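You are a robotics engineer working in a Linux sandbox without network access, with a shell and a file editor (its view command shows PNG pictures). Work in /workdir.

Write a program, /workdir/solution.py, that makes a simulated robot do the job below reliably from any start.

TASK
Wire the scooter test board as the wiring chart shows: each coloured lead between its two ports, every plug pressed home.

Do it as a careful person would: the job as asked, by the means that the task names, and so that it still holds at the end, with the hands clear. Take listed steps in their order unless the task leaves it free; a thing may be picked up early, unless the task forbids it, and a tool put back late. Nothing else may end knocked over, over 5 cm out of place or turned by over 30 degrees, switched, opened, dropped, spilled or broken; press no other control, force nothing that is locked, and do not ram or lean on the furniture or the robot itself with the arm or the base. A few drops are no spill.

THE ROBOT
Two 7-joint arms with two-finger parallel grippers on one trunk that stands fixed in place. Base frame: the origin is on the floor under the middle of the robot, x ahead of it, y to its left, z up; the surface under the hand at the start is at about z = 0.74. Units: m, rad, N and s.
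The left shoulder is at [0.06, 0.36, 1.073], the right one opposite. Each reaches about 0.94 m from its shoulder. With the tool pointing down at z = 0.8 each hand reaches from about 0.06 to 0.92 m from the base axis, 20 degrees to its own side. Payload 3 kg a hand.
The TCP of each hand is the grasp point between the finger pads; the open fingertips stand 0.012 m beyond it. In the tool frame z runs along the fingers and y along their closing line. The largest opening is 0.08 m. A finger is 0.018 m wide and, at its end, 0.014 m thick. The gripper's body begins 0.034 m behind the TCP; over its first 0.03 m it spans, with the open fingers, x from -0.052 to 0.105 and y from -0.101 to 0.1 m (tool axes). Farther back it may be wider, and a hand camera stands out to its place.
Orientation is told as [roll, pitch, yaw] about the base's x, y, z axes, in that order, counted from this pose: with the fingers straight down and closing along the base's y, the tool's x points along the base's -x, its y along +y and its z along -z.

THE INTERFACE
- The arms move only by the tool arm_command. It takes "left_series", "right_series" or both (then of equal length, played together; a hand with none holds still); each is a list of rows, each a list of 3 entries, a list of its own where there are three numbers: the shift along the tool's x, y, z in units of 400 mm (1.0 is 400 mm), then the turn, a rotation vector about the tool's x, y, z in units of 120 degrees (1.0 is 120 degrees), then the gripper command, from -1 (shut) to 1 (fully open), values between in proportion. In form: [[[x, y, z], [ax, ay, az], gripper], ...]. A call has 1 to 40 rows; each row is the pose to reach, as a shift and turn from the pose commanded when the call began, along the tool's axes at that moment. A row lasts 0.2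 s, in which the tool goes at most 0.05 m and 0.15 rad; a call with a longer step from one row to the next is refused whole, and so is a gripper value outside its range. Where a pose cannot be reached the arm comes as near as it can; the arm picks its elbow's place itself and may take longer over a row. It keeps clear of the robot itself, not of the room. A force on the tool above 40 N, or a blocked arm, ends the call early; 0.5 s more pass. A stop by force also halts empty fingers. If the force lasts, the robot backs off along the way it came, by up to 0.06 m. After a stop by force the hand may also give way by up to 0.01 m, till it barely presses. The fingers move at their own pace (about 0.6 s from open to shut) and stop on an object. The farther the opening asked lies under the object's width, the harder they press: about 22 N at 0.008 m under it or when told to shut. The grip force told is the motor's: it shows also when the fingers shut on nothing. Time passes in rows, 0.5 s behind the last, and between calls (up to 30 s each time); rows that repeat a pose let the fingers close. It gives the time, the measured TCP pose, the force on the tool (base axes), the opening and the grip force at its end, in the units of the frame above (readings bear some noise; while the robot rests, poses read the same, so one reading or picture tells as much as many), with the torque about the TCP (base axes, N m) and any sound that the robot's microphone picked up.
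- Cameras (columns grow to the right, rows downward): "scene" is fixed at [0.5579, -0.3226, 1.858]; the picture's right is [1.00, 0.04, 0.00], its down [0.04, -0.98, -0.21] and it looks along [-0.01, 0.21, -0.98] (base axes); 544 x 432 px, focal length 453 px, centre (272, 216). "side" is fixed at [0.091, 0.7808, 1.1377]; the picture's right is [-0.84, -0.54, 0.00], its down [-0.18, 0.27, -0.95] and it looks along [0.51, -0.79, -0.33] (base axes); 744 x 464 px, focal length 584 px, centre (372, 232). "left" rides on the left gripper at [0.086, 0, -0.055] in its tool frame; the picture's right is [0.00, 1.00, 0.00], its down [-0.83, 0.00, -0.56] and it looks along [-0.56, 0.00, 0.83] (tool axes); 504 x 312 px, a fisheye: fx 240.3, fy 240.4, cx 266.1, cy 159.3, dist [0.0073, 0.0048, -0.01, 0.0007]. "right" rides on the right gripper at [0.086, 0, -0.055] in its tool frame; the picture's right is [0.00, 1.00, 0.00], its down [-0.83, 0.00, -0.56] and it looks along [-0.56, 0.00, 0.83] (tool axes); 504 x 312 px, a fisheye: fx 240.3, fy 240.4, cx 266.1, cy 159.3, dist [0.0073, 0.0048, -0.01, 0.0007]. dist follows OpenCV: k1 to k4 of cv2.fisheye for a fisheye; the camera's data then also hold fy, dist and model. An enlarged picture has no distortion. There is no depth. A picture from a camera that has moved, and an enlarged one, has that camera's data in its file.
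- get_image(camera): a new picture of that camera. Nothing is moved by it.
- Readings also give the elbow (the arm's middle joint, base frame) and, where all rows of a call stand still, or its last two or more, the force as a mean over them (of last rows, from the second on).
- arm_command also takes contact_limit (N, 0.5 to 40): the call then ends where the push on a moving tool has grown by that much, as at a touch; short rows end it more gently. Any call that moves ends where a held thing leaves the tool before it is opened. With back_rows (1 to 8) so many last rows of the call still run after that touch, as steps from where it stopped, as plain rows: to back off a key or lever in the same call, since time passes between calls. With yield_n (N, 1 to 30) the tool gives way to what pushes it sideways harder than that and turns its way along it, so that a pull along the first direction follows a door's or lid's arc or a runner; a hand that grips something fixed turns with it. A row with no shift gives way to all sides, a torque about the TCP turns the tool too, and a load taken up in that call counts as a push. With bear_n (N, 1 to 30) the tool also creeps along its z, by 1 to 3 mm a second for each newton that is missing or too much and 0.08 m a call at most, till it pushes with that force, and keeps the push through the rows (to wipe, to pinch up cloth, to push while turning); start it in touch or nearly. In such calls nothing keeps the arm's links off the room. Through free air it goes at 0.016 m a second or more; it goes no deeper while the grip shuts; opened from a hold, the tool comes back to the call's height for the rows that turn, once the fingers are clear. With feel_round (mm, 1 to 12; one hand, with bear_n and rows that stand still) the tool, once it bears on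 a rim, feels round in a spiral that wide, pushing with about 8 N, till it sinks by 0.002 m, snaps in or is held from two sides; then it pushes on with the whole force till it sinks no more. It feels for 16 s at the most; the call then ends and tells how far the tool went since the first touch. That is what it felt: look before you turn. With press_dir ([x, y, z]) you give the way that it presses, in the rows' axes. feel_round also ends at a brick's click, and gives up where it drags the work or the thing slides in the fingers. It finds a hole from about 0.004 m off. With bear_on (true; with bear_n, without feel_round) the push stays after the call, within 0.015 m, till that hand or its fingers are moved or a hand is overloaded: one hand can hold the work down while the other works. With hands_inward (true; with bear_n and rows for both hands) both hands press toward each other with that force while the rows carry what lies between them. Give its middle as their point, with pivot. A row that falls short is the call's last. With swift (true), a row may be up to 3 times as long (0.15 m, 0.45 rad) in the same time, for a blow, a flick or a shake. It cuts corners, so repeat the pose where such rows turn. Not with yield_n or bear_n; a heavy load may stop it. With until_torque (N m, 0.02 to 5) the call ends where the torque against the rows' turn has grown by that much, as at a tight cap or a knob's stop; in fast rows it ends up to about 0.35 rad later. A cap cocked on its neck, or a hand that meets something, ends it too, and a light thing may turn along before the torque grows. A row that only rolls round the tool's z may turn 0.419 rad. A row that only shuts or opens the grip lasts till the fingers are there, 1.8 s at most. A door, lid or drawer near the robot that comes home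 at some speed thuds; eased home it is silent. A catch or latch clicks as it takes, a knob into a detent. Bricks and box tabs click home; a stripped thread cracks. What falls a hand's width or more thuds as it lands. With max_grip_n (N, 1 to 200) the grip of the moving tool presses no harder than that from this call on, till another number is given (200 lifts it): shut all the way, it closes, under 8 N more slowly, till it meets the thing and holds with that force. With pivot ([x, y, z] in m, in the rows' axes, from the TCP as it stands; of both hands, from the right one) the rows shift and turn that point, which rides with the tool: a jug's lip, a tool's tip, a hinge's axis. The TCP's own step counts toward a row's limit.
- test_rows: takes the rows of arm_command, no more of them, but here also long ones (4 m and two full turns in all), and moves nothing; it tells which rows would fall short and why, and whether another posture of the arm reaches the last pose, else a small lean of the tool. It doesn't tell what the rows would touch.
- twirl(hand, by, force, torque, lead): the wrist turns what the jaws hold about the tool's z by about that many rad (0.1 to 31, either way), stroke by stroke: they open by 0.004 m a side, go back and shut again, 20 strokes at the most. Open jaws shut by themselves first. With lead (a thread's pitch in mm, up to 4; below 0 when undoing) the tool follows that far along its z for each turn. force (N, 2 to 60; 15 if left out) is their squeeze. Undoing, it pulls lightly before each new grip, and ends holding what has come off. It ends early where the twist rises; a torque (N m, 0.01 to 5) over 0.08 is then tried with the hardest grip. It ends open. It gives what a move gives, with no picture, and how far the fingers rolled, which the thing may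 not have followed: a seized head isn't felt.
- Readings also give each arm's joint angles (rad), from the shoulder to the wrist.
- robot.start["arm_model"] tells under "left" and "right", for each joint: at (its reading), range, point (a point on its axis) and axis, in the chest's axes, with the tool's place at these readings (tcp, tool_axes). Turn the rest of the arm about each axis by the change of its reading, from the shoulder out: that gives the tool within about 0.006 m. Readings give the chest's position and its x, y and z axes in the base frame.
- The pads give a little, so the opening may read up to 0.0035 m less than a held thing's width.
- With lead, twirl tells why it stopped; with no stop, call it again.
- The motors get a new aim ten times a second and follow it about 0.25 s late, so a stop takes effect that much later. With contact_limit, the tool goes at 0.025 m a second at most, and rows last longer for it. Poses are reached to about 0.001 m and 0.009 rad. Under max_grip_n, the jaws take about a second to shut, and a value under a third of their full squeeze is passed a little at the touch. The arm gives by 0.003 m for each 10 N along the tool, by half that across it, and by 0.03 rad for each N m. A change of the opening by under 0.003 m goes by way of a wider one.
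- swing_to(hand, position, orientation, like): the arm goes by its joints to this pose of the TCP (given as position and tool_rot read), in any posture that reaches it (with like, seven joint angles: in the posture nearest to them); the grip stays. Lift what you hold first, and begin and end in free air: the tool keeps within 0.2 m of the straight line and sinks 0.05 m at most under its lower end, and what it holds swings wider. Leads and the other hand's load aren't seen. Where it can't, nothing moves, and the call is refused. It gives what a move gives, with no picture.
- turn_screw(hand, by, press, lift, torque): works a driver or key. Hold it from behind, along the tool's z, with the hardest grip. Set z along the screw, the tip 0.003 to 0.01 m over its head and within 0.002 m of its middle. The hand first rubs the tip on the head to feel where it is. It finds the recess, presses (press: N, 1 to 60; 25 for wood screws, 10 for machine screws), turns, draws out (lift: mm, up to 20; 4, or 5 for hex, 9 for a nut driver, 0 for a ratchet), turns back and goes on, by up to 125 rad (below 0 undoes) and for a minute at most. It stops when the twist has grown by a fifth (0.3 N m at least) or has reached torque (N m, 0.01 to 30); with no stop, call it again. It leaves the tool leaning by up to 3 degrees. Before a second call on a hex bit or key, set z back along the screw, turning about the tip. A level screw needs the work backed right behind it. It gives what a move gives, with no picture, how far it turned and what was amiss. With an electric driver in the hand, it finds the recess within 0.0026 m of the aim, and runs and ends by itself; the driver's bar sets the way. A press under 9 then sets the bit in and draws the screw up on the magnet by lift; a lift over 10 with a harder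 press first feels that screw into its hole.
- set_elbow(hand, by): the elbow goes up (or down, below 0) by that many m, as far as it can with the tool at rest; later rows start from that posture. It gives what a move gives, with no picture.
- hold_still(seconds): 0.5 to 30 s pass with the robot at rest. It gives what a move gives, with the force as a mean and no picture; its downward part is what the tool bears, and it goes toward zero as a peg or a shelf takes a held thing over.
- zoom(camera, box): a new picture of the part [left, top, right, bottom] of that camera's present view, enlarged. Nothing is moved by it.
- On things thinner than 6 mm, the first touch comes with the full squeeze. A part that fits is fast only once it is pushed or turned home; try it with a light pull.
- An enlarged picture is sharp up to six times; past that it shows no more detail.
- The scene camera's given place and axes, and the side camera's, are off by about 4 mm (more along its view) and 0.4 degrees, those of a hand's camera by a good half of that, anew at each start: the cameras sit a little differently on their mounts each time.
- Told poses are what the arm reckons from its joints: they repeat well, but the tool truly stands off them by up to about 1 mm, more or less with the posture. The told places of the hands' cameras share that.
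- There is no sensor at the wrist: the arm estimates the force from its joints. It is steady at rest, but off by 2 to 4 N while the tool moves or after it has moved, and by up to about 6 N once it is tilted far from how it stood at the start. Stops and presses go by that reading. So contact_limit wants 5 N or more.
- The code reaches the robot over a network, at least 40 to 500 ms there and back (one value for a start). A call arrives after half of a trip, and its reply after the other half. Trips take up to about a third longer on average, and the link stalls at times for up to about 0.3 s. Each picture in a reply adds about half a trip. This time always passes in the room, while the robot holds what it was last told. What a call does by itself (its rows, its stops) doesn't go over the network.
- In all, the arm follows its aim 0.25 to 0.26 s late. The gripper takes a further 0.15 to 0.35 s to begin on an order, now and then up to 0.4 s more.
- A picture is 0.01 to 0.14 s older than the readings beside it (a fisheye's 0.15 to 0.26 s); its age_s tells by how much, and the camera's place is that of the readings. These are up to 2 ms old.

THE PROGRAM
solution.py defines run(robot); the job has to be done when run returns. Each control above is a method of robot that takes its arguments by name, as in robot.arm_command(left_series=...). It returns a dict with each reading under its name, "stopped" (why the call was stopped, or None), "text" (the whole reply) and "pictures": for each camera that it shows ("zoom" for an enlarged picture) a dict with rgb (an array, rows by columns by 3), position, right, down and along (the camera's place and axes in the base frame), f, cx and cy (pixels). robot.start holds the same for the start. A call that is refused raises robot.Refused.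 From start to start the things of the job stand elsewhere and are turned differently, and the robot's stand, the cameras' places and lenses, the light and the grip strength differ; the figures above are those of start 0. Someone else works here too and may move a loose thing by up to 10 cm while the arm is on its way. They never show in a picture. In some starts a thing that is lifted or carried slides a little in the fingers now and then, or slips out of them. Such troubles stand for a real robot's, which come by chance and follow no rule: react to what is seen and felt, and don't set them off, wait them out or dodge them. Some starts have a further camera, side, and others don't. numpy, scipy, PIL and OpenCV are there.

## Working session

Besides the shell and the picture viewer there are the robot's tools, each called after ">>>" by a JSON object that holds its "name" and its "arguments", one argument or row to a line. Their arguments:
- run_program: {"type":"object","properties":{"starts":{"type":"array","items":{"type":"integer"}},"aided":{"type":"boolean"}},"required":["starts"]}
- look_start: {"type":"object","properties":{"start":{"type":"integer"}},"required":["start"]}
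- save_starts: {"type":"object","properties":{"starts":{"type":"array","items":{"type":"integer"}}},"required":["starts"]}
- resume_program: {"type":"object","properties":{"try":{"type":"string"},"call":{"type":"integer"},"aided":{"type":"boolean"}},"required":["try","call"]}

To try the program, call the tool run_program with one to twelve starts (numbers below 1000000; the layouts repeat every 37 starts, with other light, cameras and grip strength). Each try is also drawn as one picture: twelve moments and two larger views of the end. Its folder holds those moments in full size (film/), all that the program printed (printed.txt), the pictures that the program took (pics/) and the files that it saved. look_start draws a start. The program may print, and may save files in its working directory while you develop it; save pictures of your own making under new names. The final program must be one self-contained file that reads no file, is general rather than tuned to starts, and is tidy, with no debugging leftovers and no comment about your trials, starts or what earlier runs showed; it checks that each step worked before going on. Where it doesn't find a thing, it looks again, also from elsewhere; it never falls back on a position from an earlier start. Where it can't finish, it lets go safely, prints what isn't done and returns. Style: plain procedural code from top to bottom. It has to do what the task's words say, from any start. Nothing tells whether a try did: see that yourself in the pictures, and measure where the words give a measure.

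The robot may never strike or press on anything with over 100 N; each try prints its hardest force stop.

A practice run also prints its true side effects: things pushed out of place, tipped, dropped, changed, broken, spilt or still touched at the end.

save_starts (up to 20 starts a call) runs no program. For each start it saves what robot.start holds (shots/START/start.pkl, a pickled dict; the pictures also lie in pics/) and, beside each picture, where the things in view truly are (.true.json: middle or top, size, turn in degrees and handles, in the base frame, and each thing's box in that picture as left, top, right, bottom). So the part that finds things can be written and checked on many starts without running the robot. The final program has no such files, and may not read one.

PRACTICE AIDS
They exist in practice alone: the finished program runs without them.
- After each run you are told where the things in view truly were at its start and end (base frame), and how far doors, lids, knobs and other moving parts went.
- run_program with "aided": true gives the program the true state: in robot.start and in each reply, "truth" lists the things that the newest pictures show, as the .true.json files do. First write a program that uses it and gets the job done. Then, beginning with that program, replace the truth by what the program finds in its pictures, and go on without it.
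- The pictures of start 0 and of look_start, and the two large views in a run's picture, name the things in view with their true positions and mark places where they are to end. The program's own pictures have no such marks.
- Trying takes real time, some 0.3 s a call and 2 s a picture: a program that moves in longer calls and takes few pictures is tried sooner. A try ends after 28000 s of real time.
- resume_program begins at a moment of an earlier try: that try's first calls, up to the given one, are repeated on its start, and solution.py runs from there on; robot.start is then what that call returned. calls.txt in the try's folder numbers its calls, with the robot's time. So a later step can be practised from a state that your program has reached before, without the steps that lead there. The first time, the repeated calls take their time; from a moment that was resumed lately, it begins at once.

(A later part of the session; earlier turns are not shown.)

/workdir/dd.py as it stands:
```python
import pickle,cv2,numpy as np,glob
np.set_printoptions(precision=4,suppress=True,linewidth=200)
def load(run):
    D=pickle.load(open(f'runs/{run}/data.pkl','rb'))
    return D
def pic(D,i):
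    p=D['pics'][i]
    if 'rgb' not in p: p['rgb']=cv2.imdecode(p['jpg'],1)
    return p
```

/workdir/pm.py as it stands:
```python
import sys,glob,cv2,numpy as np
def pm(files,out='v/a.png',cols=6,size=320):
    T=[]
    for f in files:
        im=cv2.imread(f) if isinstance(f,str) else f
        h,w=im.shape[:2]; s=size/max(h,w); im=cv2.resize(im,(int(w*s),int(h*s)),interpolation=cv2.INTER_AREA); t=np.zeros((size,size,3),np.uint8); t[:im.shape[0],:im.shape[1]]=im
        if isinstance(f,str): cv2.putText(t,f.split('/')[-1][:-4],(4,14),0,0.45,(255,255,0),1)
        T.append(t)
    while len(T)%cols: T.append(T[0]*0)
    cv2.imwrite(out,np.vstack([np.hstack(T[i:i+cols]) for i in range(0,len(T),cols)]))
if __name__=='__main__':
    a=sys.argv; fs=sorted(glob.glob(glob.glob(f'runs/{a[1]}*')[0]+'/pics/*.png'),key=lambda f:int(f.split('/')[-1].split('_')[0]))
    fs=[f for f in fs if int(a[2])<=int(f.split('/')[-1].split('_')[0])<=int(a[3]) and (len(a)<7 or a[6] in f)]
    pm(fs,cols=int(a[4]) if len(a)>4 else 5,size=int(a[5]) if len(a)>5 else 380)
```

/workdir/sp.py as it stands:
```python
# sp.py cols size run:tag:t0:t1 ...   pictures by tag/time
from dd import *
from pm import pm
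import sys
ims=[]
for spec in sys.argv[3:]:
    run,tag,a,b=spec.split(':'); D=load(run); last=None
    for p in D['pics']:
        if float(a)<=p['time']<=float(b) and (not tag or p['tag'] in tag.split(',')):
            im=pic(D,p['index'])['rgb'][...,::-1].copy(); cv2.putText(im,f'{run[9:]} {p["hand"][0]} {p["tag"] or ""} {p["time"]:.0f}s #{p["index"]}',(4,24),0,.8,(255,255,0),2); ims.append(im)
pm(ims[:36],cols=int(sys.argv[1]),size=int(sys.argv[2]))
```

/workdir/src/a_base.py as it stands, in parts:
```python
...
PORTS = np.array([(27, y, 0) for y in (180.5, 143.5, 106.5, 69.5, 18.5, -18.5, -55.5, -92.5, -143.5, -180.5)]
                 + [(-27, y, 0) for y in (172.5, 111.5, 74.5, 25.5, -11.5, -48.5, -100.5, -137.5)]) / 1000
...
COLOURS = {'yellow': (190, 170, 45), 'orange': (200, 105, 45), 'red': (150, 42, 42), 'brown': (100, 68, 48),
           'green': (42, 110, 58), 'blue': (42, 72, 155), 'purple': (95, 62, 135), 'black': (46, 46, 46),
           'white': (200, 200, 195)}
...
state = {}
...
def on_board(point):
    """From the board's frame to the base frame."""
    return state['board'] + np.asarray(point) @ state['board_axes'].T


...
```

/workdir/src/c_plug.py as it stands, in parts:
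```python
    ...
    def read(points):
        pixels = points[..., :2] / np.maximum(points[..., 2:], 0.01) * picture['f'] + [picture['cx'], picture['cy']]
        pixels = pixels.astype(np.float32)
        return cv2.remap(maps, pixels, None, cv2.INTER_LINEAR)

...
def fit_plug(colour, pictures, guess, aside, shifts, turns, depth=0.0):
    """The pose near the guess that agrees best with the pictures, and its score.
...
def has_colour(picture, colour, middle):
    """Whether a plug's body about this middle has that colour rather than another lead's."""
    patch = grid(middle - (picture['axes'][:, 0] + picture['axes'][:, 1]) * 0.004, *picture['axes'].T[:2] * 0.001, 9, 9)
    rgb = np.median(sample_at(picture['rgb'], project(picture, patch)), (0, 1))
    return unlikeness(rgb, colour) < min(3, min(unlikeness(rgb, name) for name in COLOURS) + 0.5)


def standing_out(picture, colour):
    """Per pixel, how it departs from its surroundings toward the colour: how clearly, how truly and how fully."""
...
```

View /workdir/v/a.png

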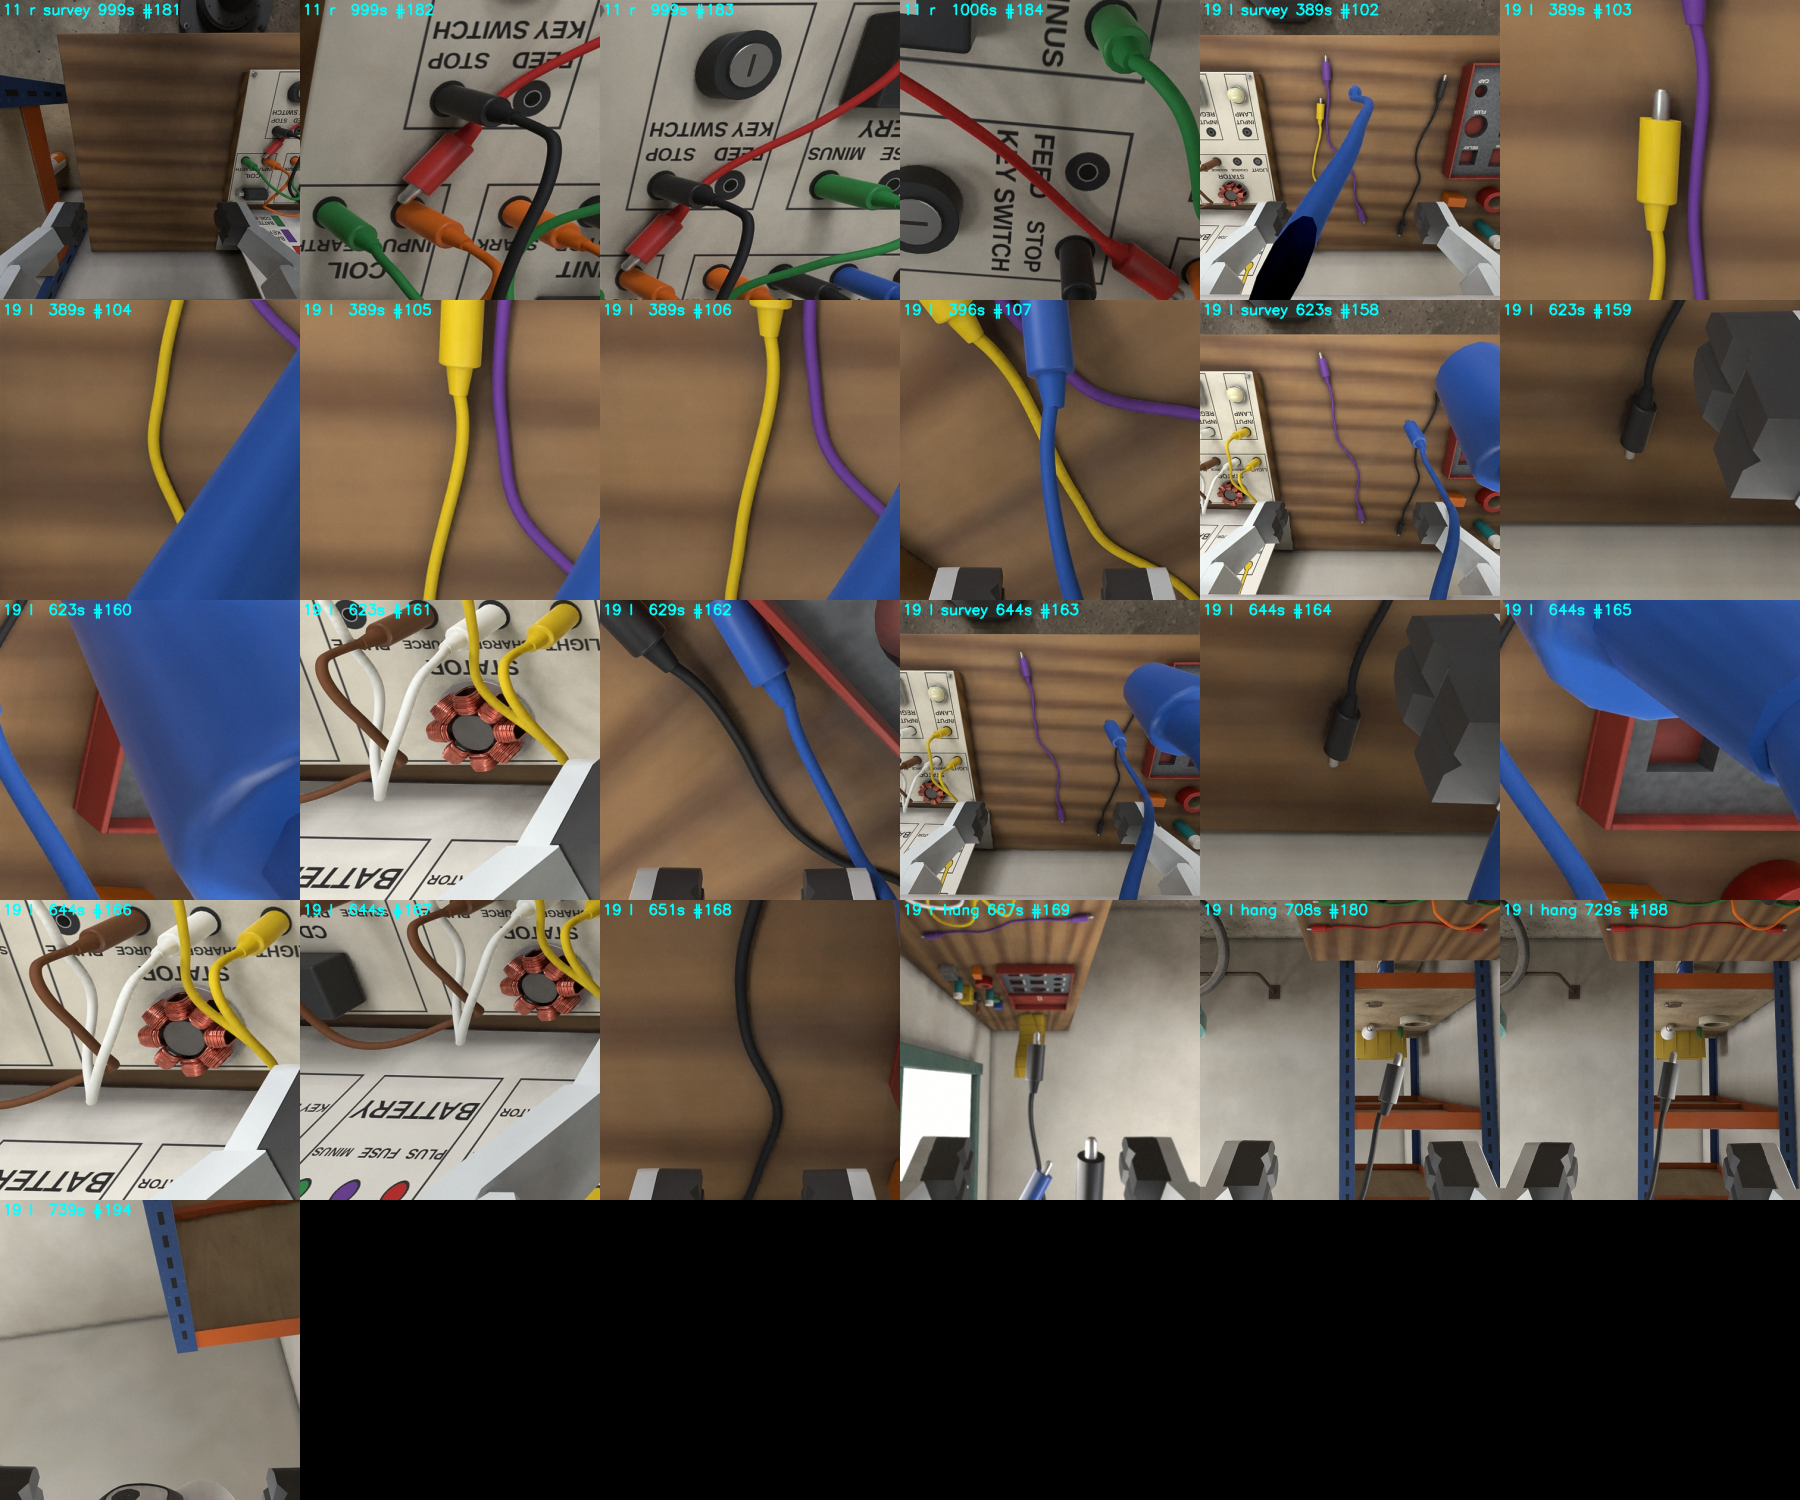

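```bash
cd /workdir; grep -E "grasp|step" runs/013_start11/log.txt | awk '{print $2,$3,$4,$5,$6,$7,$8,$9,$10}' | sed -n '28,52p' | cut -c1-90; python3 sp.py 6 300 013_start11:survey,hang:520:900; ls runs/013_start11/pics | grep -v zoom
```

```text
528s] step yellow {'left': 'cross', 'right': 'along'} [0, 10]
545s] step yellow {'left': 'cross', 'right': None} [0] 
562s] step yellow {'left': None, 'right': 'along'} [0] 
588s] step white {'left': None, 'right': None} [1, 11]
591s] grasp white right 0.05 [-0.111 -0.2848 -0.0092] 10
611s] step white {'left': None, 'right': 'cross'} [1, 11]
628s] step white {'left': 'along', 'right': None} [1, 11]
644s] step white {'left': 'along', 'right': 'cross'} [1, 11]
662s] step white {'left': None, 'right': 'cross'} [11] 
679s] step white {'left': 'along', 'right': None} [11] 
702s] step black {'left': None, 'right': None} [6, 17]
706s] grasp black left 0.08 [-0.0872 0.3972 -0.0089] 10
728s] step black {'left': 'cross', 'right': None} [6, 17]
747s] step black {'left': None, 'right': 'along'} [6, 17]
764s] step black {'left': 'cross', 'right': 'along'} [6, 17]
781s] step black {'left': 'cross', 'right': None} [6] 
798s] step black {'left': None, 'right': 'along'} [6] 
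823s] step green {'left': None, 'right': None} [9, 15]
827s] grasp green right 3.61 [ 0.0221 -0.2387 -0.0115]
848s] step green {'left': None, 'right': 'cable'} [9, 15]
873s] step green {'left': None, 'right': 'cable'} [9, 15]
890s] step green {'left': 'cross', 'right': 'cable'} [9, 15]
896s] step green {'left': 'cross', 'right': None} [9, 15]
914s] step green {'left': None, 'right': 'along'} [9, 15]
930s] step green {'left': 'cross', 'right': 'along'} [9, 15]
000_left.json
000_left.png
000_right.json
000_right.png
000_scene.json
000_scene.png
000_side.json
000_side.png
126_side.json
126_side.png
225_side.json
225_side.png
290_side.json
290_side.png
354_side.json
354_side.png
415_side.json
415_side.png
482_side.json
482_side.png
507_side.json
507_side.png
579_side.json
579_side.png
586_side.json
586_side.png
598_side.json
598_side.png
610_side.json
610_side.png
621_side.json
621_side.png
633_side.json
633_side.png
645_side.json
645_side.png
653_side.json
653_side.png
717_side.json
717_side.png
734_side.json
734_side.png
```

View /workdir/v/a.png

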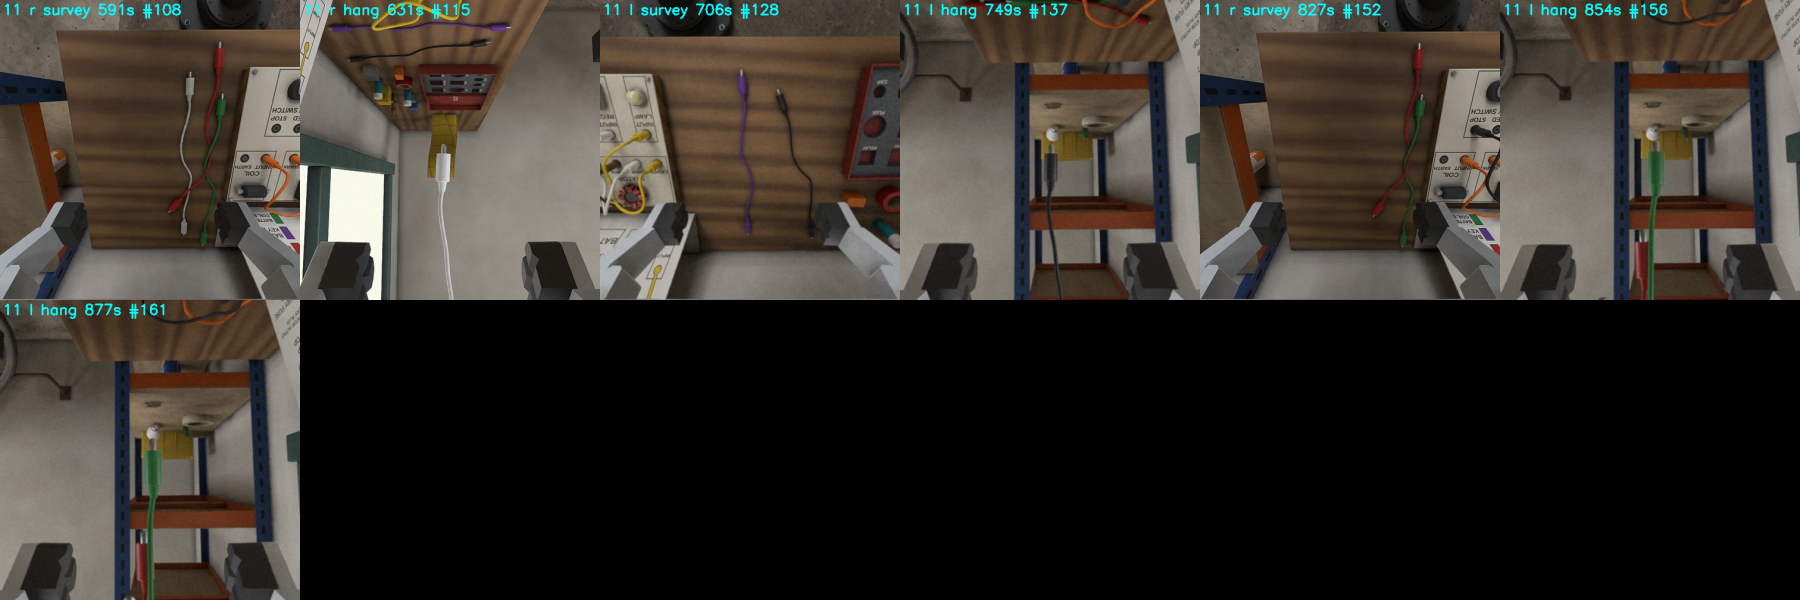

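```bash
cd /workdir; cat > st.py <<'EOF'
from dd import *
import sys,collections
R=collections.defaultdict(list)
for r in sorted(glob.glob(f'runs/{sys.argv[1]}_*')):
    try: D=load(r[5:])
    except Exception: continue
    for f in D['fits']:
        e=np.nan if f['true'] is None else 1000*np.linalg.norm(f['plug'][0]-f['plug'][1]*.013-f['true'])
        R[f['tag']].append((f['score'],min(f['each']),e,f['colour'],r[14:]))
np.set_printoptions(precision=2)
for t,v in R.items():
    a=np.array([x[:3] for x in v]); g=a[:,2]<4; b=a[:,2]>=4; u=np.isnan(a[:,2])
    for n,m in (('good',g),('bad',b),('unlabelled',u)):
        if m.any(): print(t,n,m.sum(),'score',np.percentile(a[m,0],[0,10,50,90,100]),'min each',np.percentile(a[m,1],[0,10,50]),'err',np.percentile(a[m,2],[50,90,100]) if n=='good' else '')
    if t in('along','cross','table'): print('   lowest',[(round(float(x[0]),2),x[3],x[4]) for x in sorted(v)[:6]])
EOF
python3 st.py 013; python3 sp.py 6 320 013_start9:inspect:0:9999 013_start11:inspect:0:9999; grep -h "^.* insert" runs/013_*/log.txt | grep snap | sed 's/.*insert [0-9]* \[//; s/\].*//' | python3 -c "
import sys,numpy as np
a=np.array([list(map(float,l.split())) for l in sys.stdin]);print(len(a),np.percentile(a,[0,10,50,90,100],axis=0).round(2))"
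```

```text
spot good 76 score [0.59 0.76 1.03 1.3  1.58] min each [0.68 0.82 1.1 ] err [1.57 2.52 3.44]
spot bad 52 score [0.13 0.32 0.41 0.69 0.78] min each [0.25 0.42 0.51] err 
spot unlabelled 90 score [0.24 0.55 1.05 1.33 1.59] min each [0.33 0.66 1.1 ] err 
hang good 17 score [1.06 1.31 1.43 1.52 1.6 ] min each [1.1  1.36 1.51] err [1.84 2.43 3.57]
hang bad 42 score [0.42 0.46 0.75 1.24 1.45] min each [0.49 0.55 0.81] err 
hang unlabelled 50 score [0.77 0.8  1.01 1.54 1.73] min each [0.81 0.85 1.06] err 
hang2 good 27 score [0.77 0.86 1.02 1.23 1.3 ] min each [0.25 0.44 0.85] err [1.36 2.88 3.9 ]
hang2 bad 11 score [0.43 0.57 0.61 0.66 0.72] min each [0.05 0.06 0.11] err 
hang2 unlabelled 40 score [0.41 0.47 0.73 1.29 1.42] min each [-0.05  0.01  0.38] err 
cross good 39 score [0.5  0.65 0.78 0.91 1.  ] min each [0.16 0.3  0.55] err [1.32 2.7  2.97]
cross unlabelled 26 score [0.63 0.68 0.79 0.88 0.89] min each [0.16 0.38 0.59] err 
   lowest [(0.5, 'black', '0'), (0.57, 'black', '11'), (0.62, 'yellow', '0'), (0.63, 'white', '19'), (0.63, 'green', '11'), (0.64, 'black', '0')]
along good 44 score [0.51 0.59 0.68 0.78 0.84] min each [0.38 0.44 0.57] err [1.25 1.61 2.59]
along unlabelled 37 score [0.49 0.66 0.74 0.83 0.89] min each [0.11 0.52 0.6 ] err 
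   lowest [(0.49, 'red', '0'), (0.51, 'black', '11'), (0.54, 'black', '9'), (0.57, 'black', '9'), (0.58, 'orange', '9'), (0.59, 'yellow', '11')]
table good 17 score [0.76 0.83 1.01 1.27 1.36] min each [0.45 0.49 0.8 ] err [1.42 2.74 3.56]
table unlabelled 11 score [0.93 0.94 1.17 1.23 1.24] min each [0.53 0.66 1.  ] err 
   lowest [(0.76, 'black', '11'), (0.82, 'orange', '11'), (0.84, 'black', '0'), (0.86, 'brown', '19'), (0.9, 'brown', '0'), (0.9, 'yellow', '11')]
61 [[ 0.19 -0.49 -1.22]
 [ 0.38 -0.34 -0.76]
 [ 0.85  0.12 -0.07]
 [ 1.46  0.58  0.48]
 [ 2.24  0.74  0.9 ]]
```

View /workdir/v/a.png

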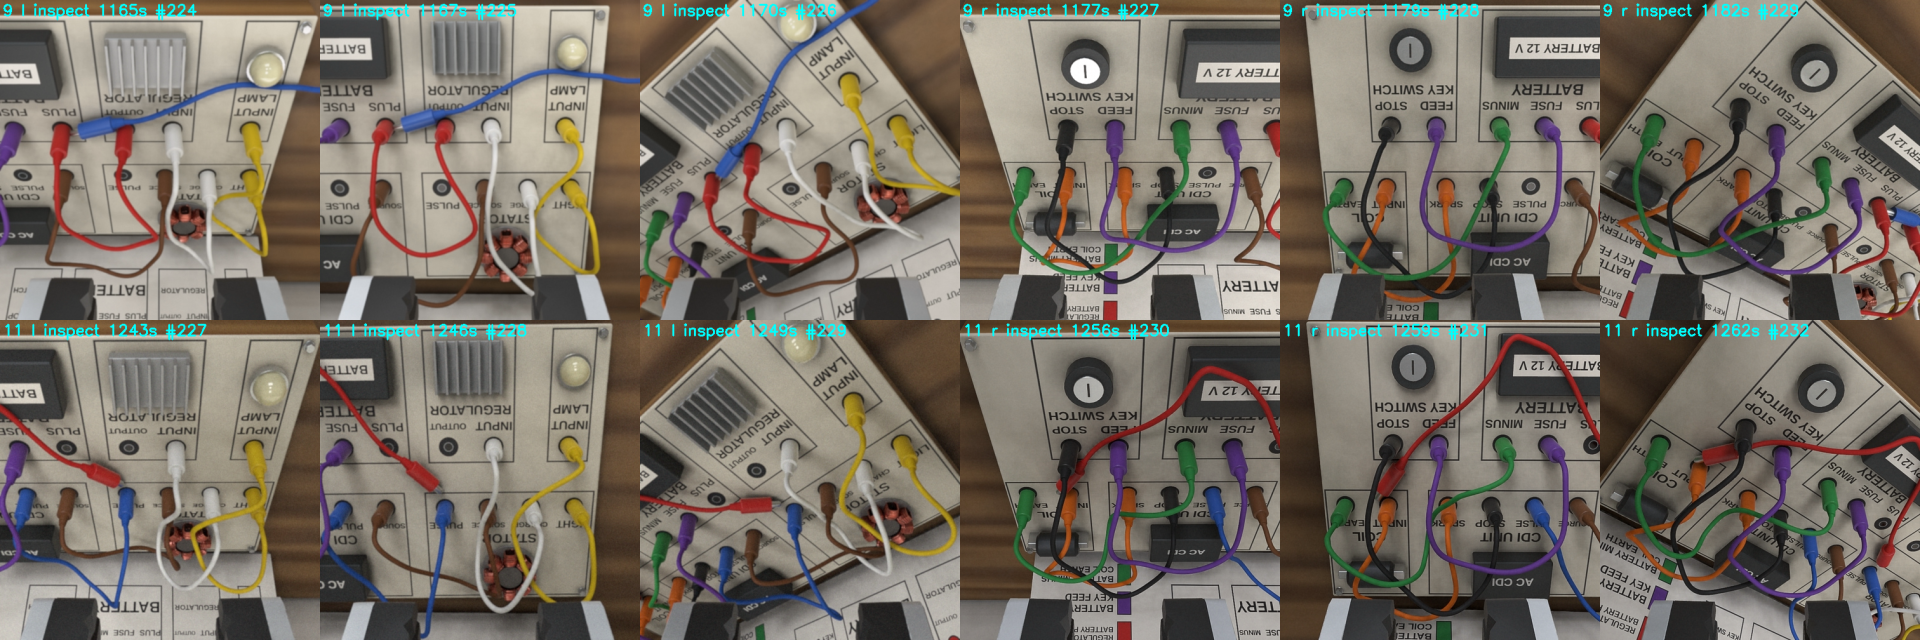

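```bash
cd /workdir; export OMP_NUM_THREADS=1; cat > t_i.py <<'EOF'
from t_fit import *
exec(open('src/b_board.py').read())
W={'yellow':(0,10),'white':(1,11),'brown':(2,4),'blue':(3,5),'orange':(7,8),'black':(6,17),'red':(12,13),'purple':(14,16),'green':(9,15)}
for run in sys.argv[1:]:
    D=load(run); state.update(D['state']); P=[pic(D,p['index']) for p in D['pics'] if p['tag']=='inspect']; out=[]; t=time.time()
    for c,ps in W.items():
        for port in ps:
            s=on_board(PORTS[port]); V=[P[i+(0 if PORTS[port,1]>0 else 3)] for i in (0,2)]
            q,sc=fit_plug(c,V,(s,-Z),X,(0.004,0.0005,0.0005),(1,1))
            out.append('%s%d%s %.2f h%.1f %s'%(c[:3],port,'' if port in state['seated'] else ' EMPTY',sc,1000*(q[0]-s)[2],'c' if any(has_colour(v,c,s+Z*.016) for v in V) else '-'))
    print(run,'%.0fs'%(time.time()-t),' | '.join(out))
EOF
python3 t_i.py 013_start9 013_start0 & python3 t_i.py 013_start11; wait
```

```text
013_start11 10s yel0 0.68 h-0.9 c | yel10 0.92 h0.7 c | whi1 0.71 h0.4 c | whi11 0.93 h0.3 c | bro2 0.71 h-0.7 c | bro4 0.89 h-0.8 c | blu3 0.87 h-1.1 c | blu5 0.81 h0.1 c | ora7 0.65 h0.2 c | ora8 0.68 h-1.4 c | bla6 0.53 h-2.2 c | bla17 0.67 h-2.7 c | red12 EMPTY 0.04 h-1.1 - | red13 EMPTY 0.04 h-1.1 c | pur14 0.90 h-0.9 c | pur16 0.94 h0.1 c | gre9 0.96 h1.0 c | gre15 0.98 h-0.0 c
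013_start9 10s yel0 0.73 h2.0 c | yel10 1.08 h1.4 c | whi1 1.00 h1.7 c | whi11 0.87 h1.5 c | bro2 0.99 h-0.4 c | bro4 0.77 h-0.2 c | blu3 EMPTY -0.01 h-1.3 - | blu5 EMPTY -0.03 h-2.0 - | ora7 0.86 h-1.0 c | ora8 0.77 h-1.8 c | bla6 0.70 h-2.0 c | bla17 0.85 h-2.3 c | red12 0.88 h1.1 c | red13 0.85 h1.4 c | pur14 0.91 h-1.5 c | pur16 0.96 h-0.1 c | gre9 0.93 h-2.3 c | gre15 0.96 h-1.3 c
013_start0 10s yel0 0.57 h0.4 c | yel10 0.95 h-0.4 c | whi1 0.50 h-0.1 c | whi11 0.76 h-0.7 c | bro2 0.72 h-0.4 c | bro4 0.72 h-2.8 c | blu3 EMPTY -0.08 h-0.7 - | blu5 EMPTY 0.01 h-0.6 - | ora7 EMPTY 0.03 h-1.7 - | ora8 EMPTY 0.09 h-1.6 - | bla6 0.50 h-2.0 c | bla17 0.82 h-0.1 c | red12 0.91 h-1.1 c | red13 0.84 h2.0 c | pur14 0.75 h0.3 c | pur16 1.06 h0.4 c | gre9 0.89 h-0.5 c | gre15 0.85 h-0.4 c
```

```bash
cd /workdir; export OMP_NUM_THREADS=1; cat > t_b.py <<'EOF'
from t_fit import *
ims=[]
for run,k in (('013_start0',0),('013_start0',1),('013_start11',1),('013_start19',0),('013_start9',0),('013_start9',1)):
    D=load(run); p=pic(D,[p['index'] for p in D['pics'] if p['tag']=='survey'][k])
    image = cv2.GaussianBlur(np.sqrt(p['rgb'].astype(np.float32)), (0, 0), 1.2)
    g=cv2.morphologyEx(image, cv2.MORPH_GRADIENT, np.ones((3, 3))).max(2)
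    im=p['rgb'][...,::-1].copy(); im[g>.5]=(255,255,0); im[g>.75]=(255,0,255); ims.append(im[30:430,50:450])
pm(ims,cols=3,size=480)
EOF
python3 t_b.py
```

```text
(no output)
```

View /workdir/v/a.png

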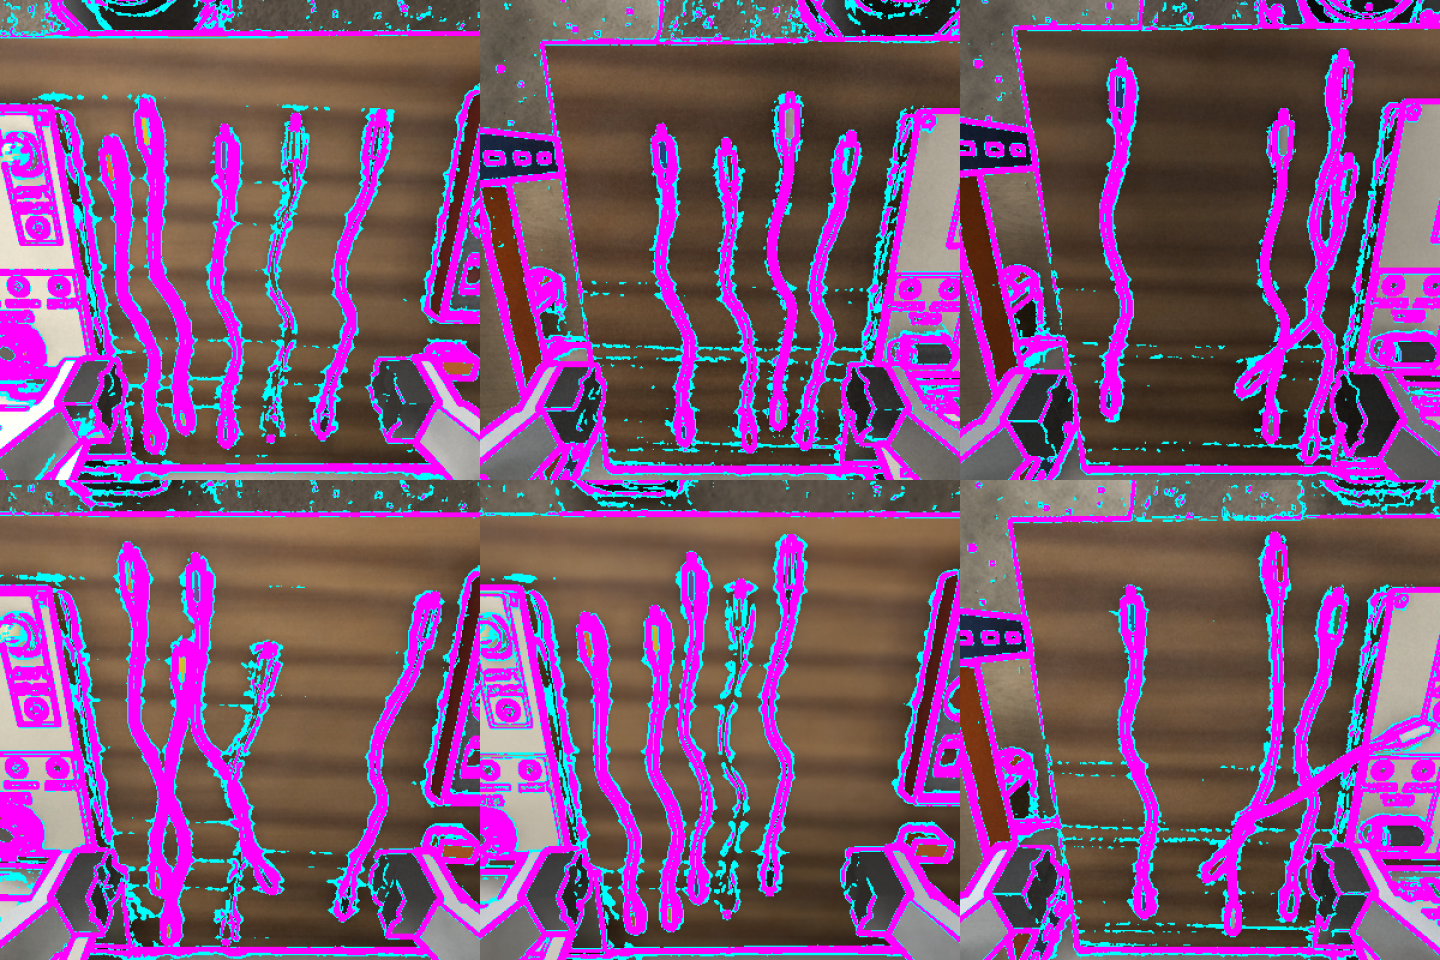

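```bash
cd /workdir; export OMP_NUM_THREADS=1; cat > t_b.py <<'EOF'
from t_fit import *
ims=[]
for run,k in (('013_start0',0),('013_start0',1),('013_start11',1),('013_start19',0),('013_start9',0),('013_start11',0)):
    D=load(run); p=pic(D,[p['index'] for p in D['pics'] if p['tag']=='survey'][k]); t=time.time()
    g=np.max([standing_out(p,c)[...,2] for c in COLOURS],0); print(time.time()-t)
    im=p['rgb'][...,::-1].copy(); im[g>.35]=(255,255,0); im[g>.55]=(255,0,255); ims.append(im[30:430,50:450])
pm(ims,cols=3,size=480)
EOF
python3 t_b.py | tail -1
```

```text
0.47972774505615234
```

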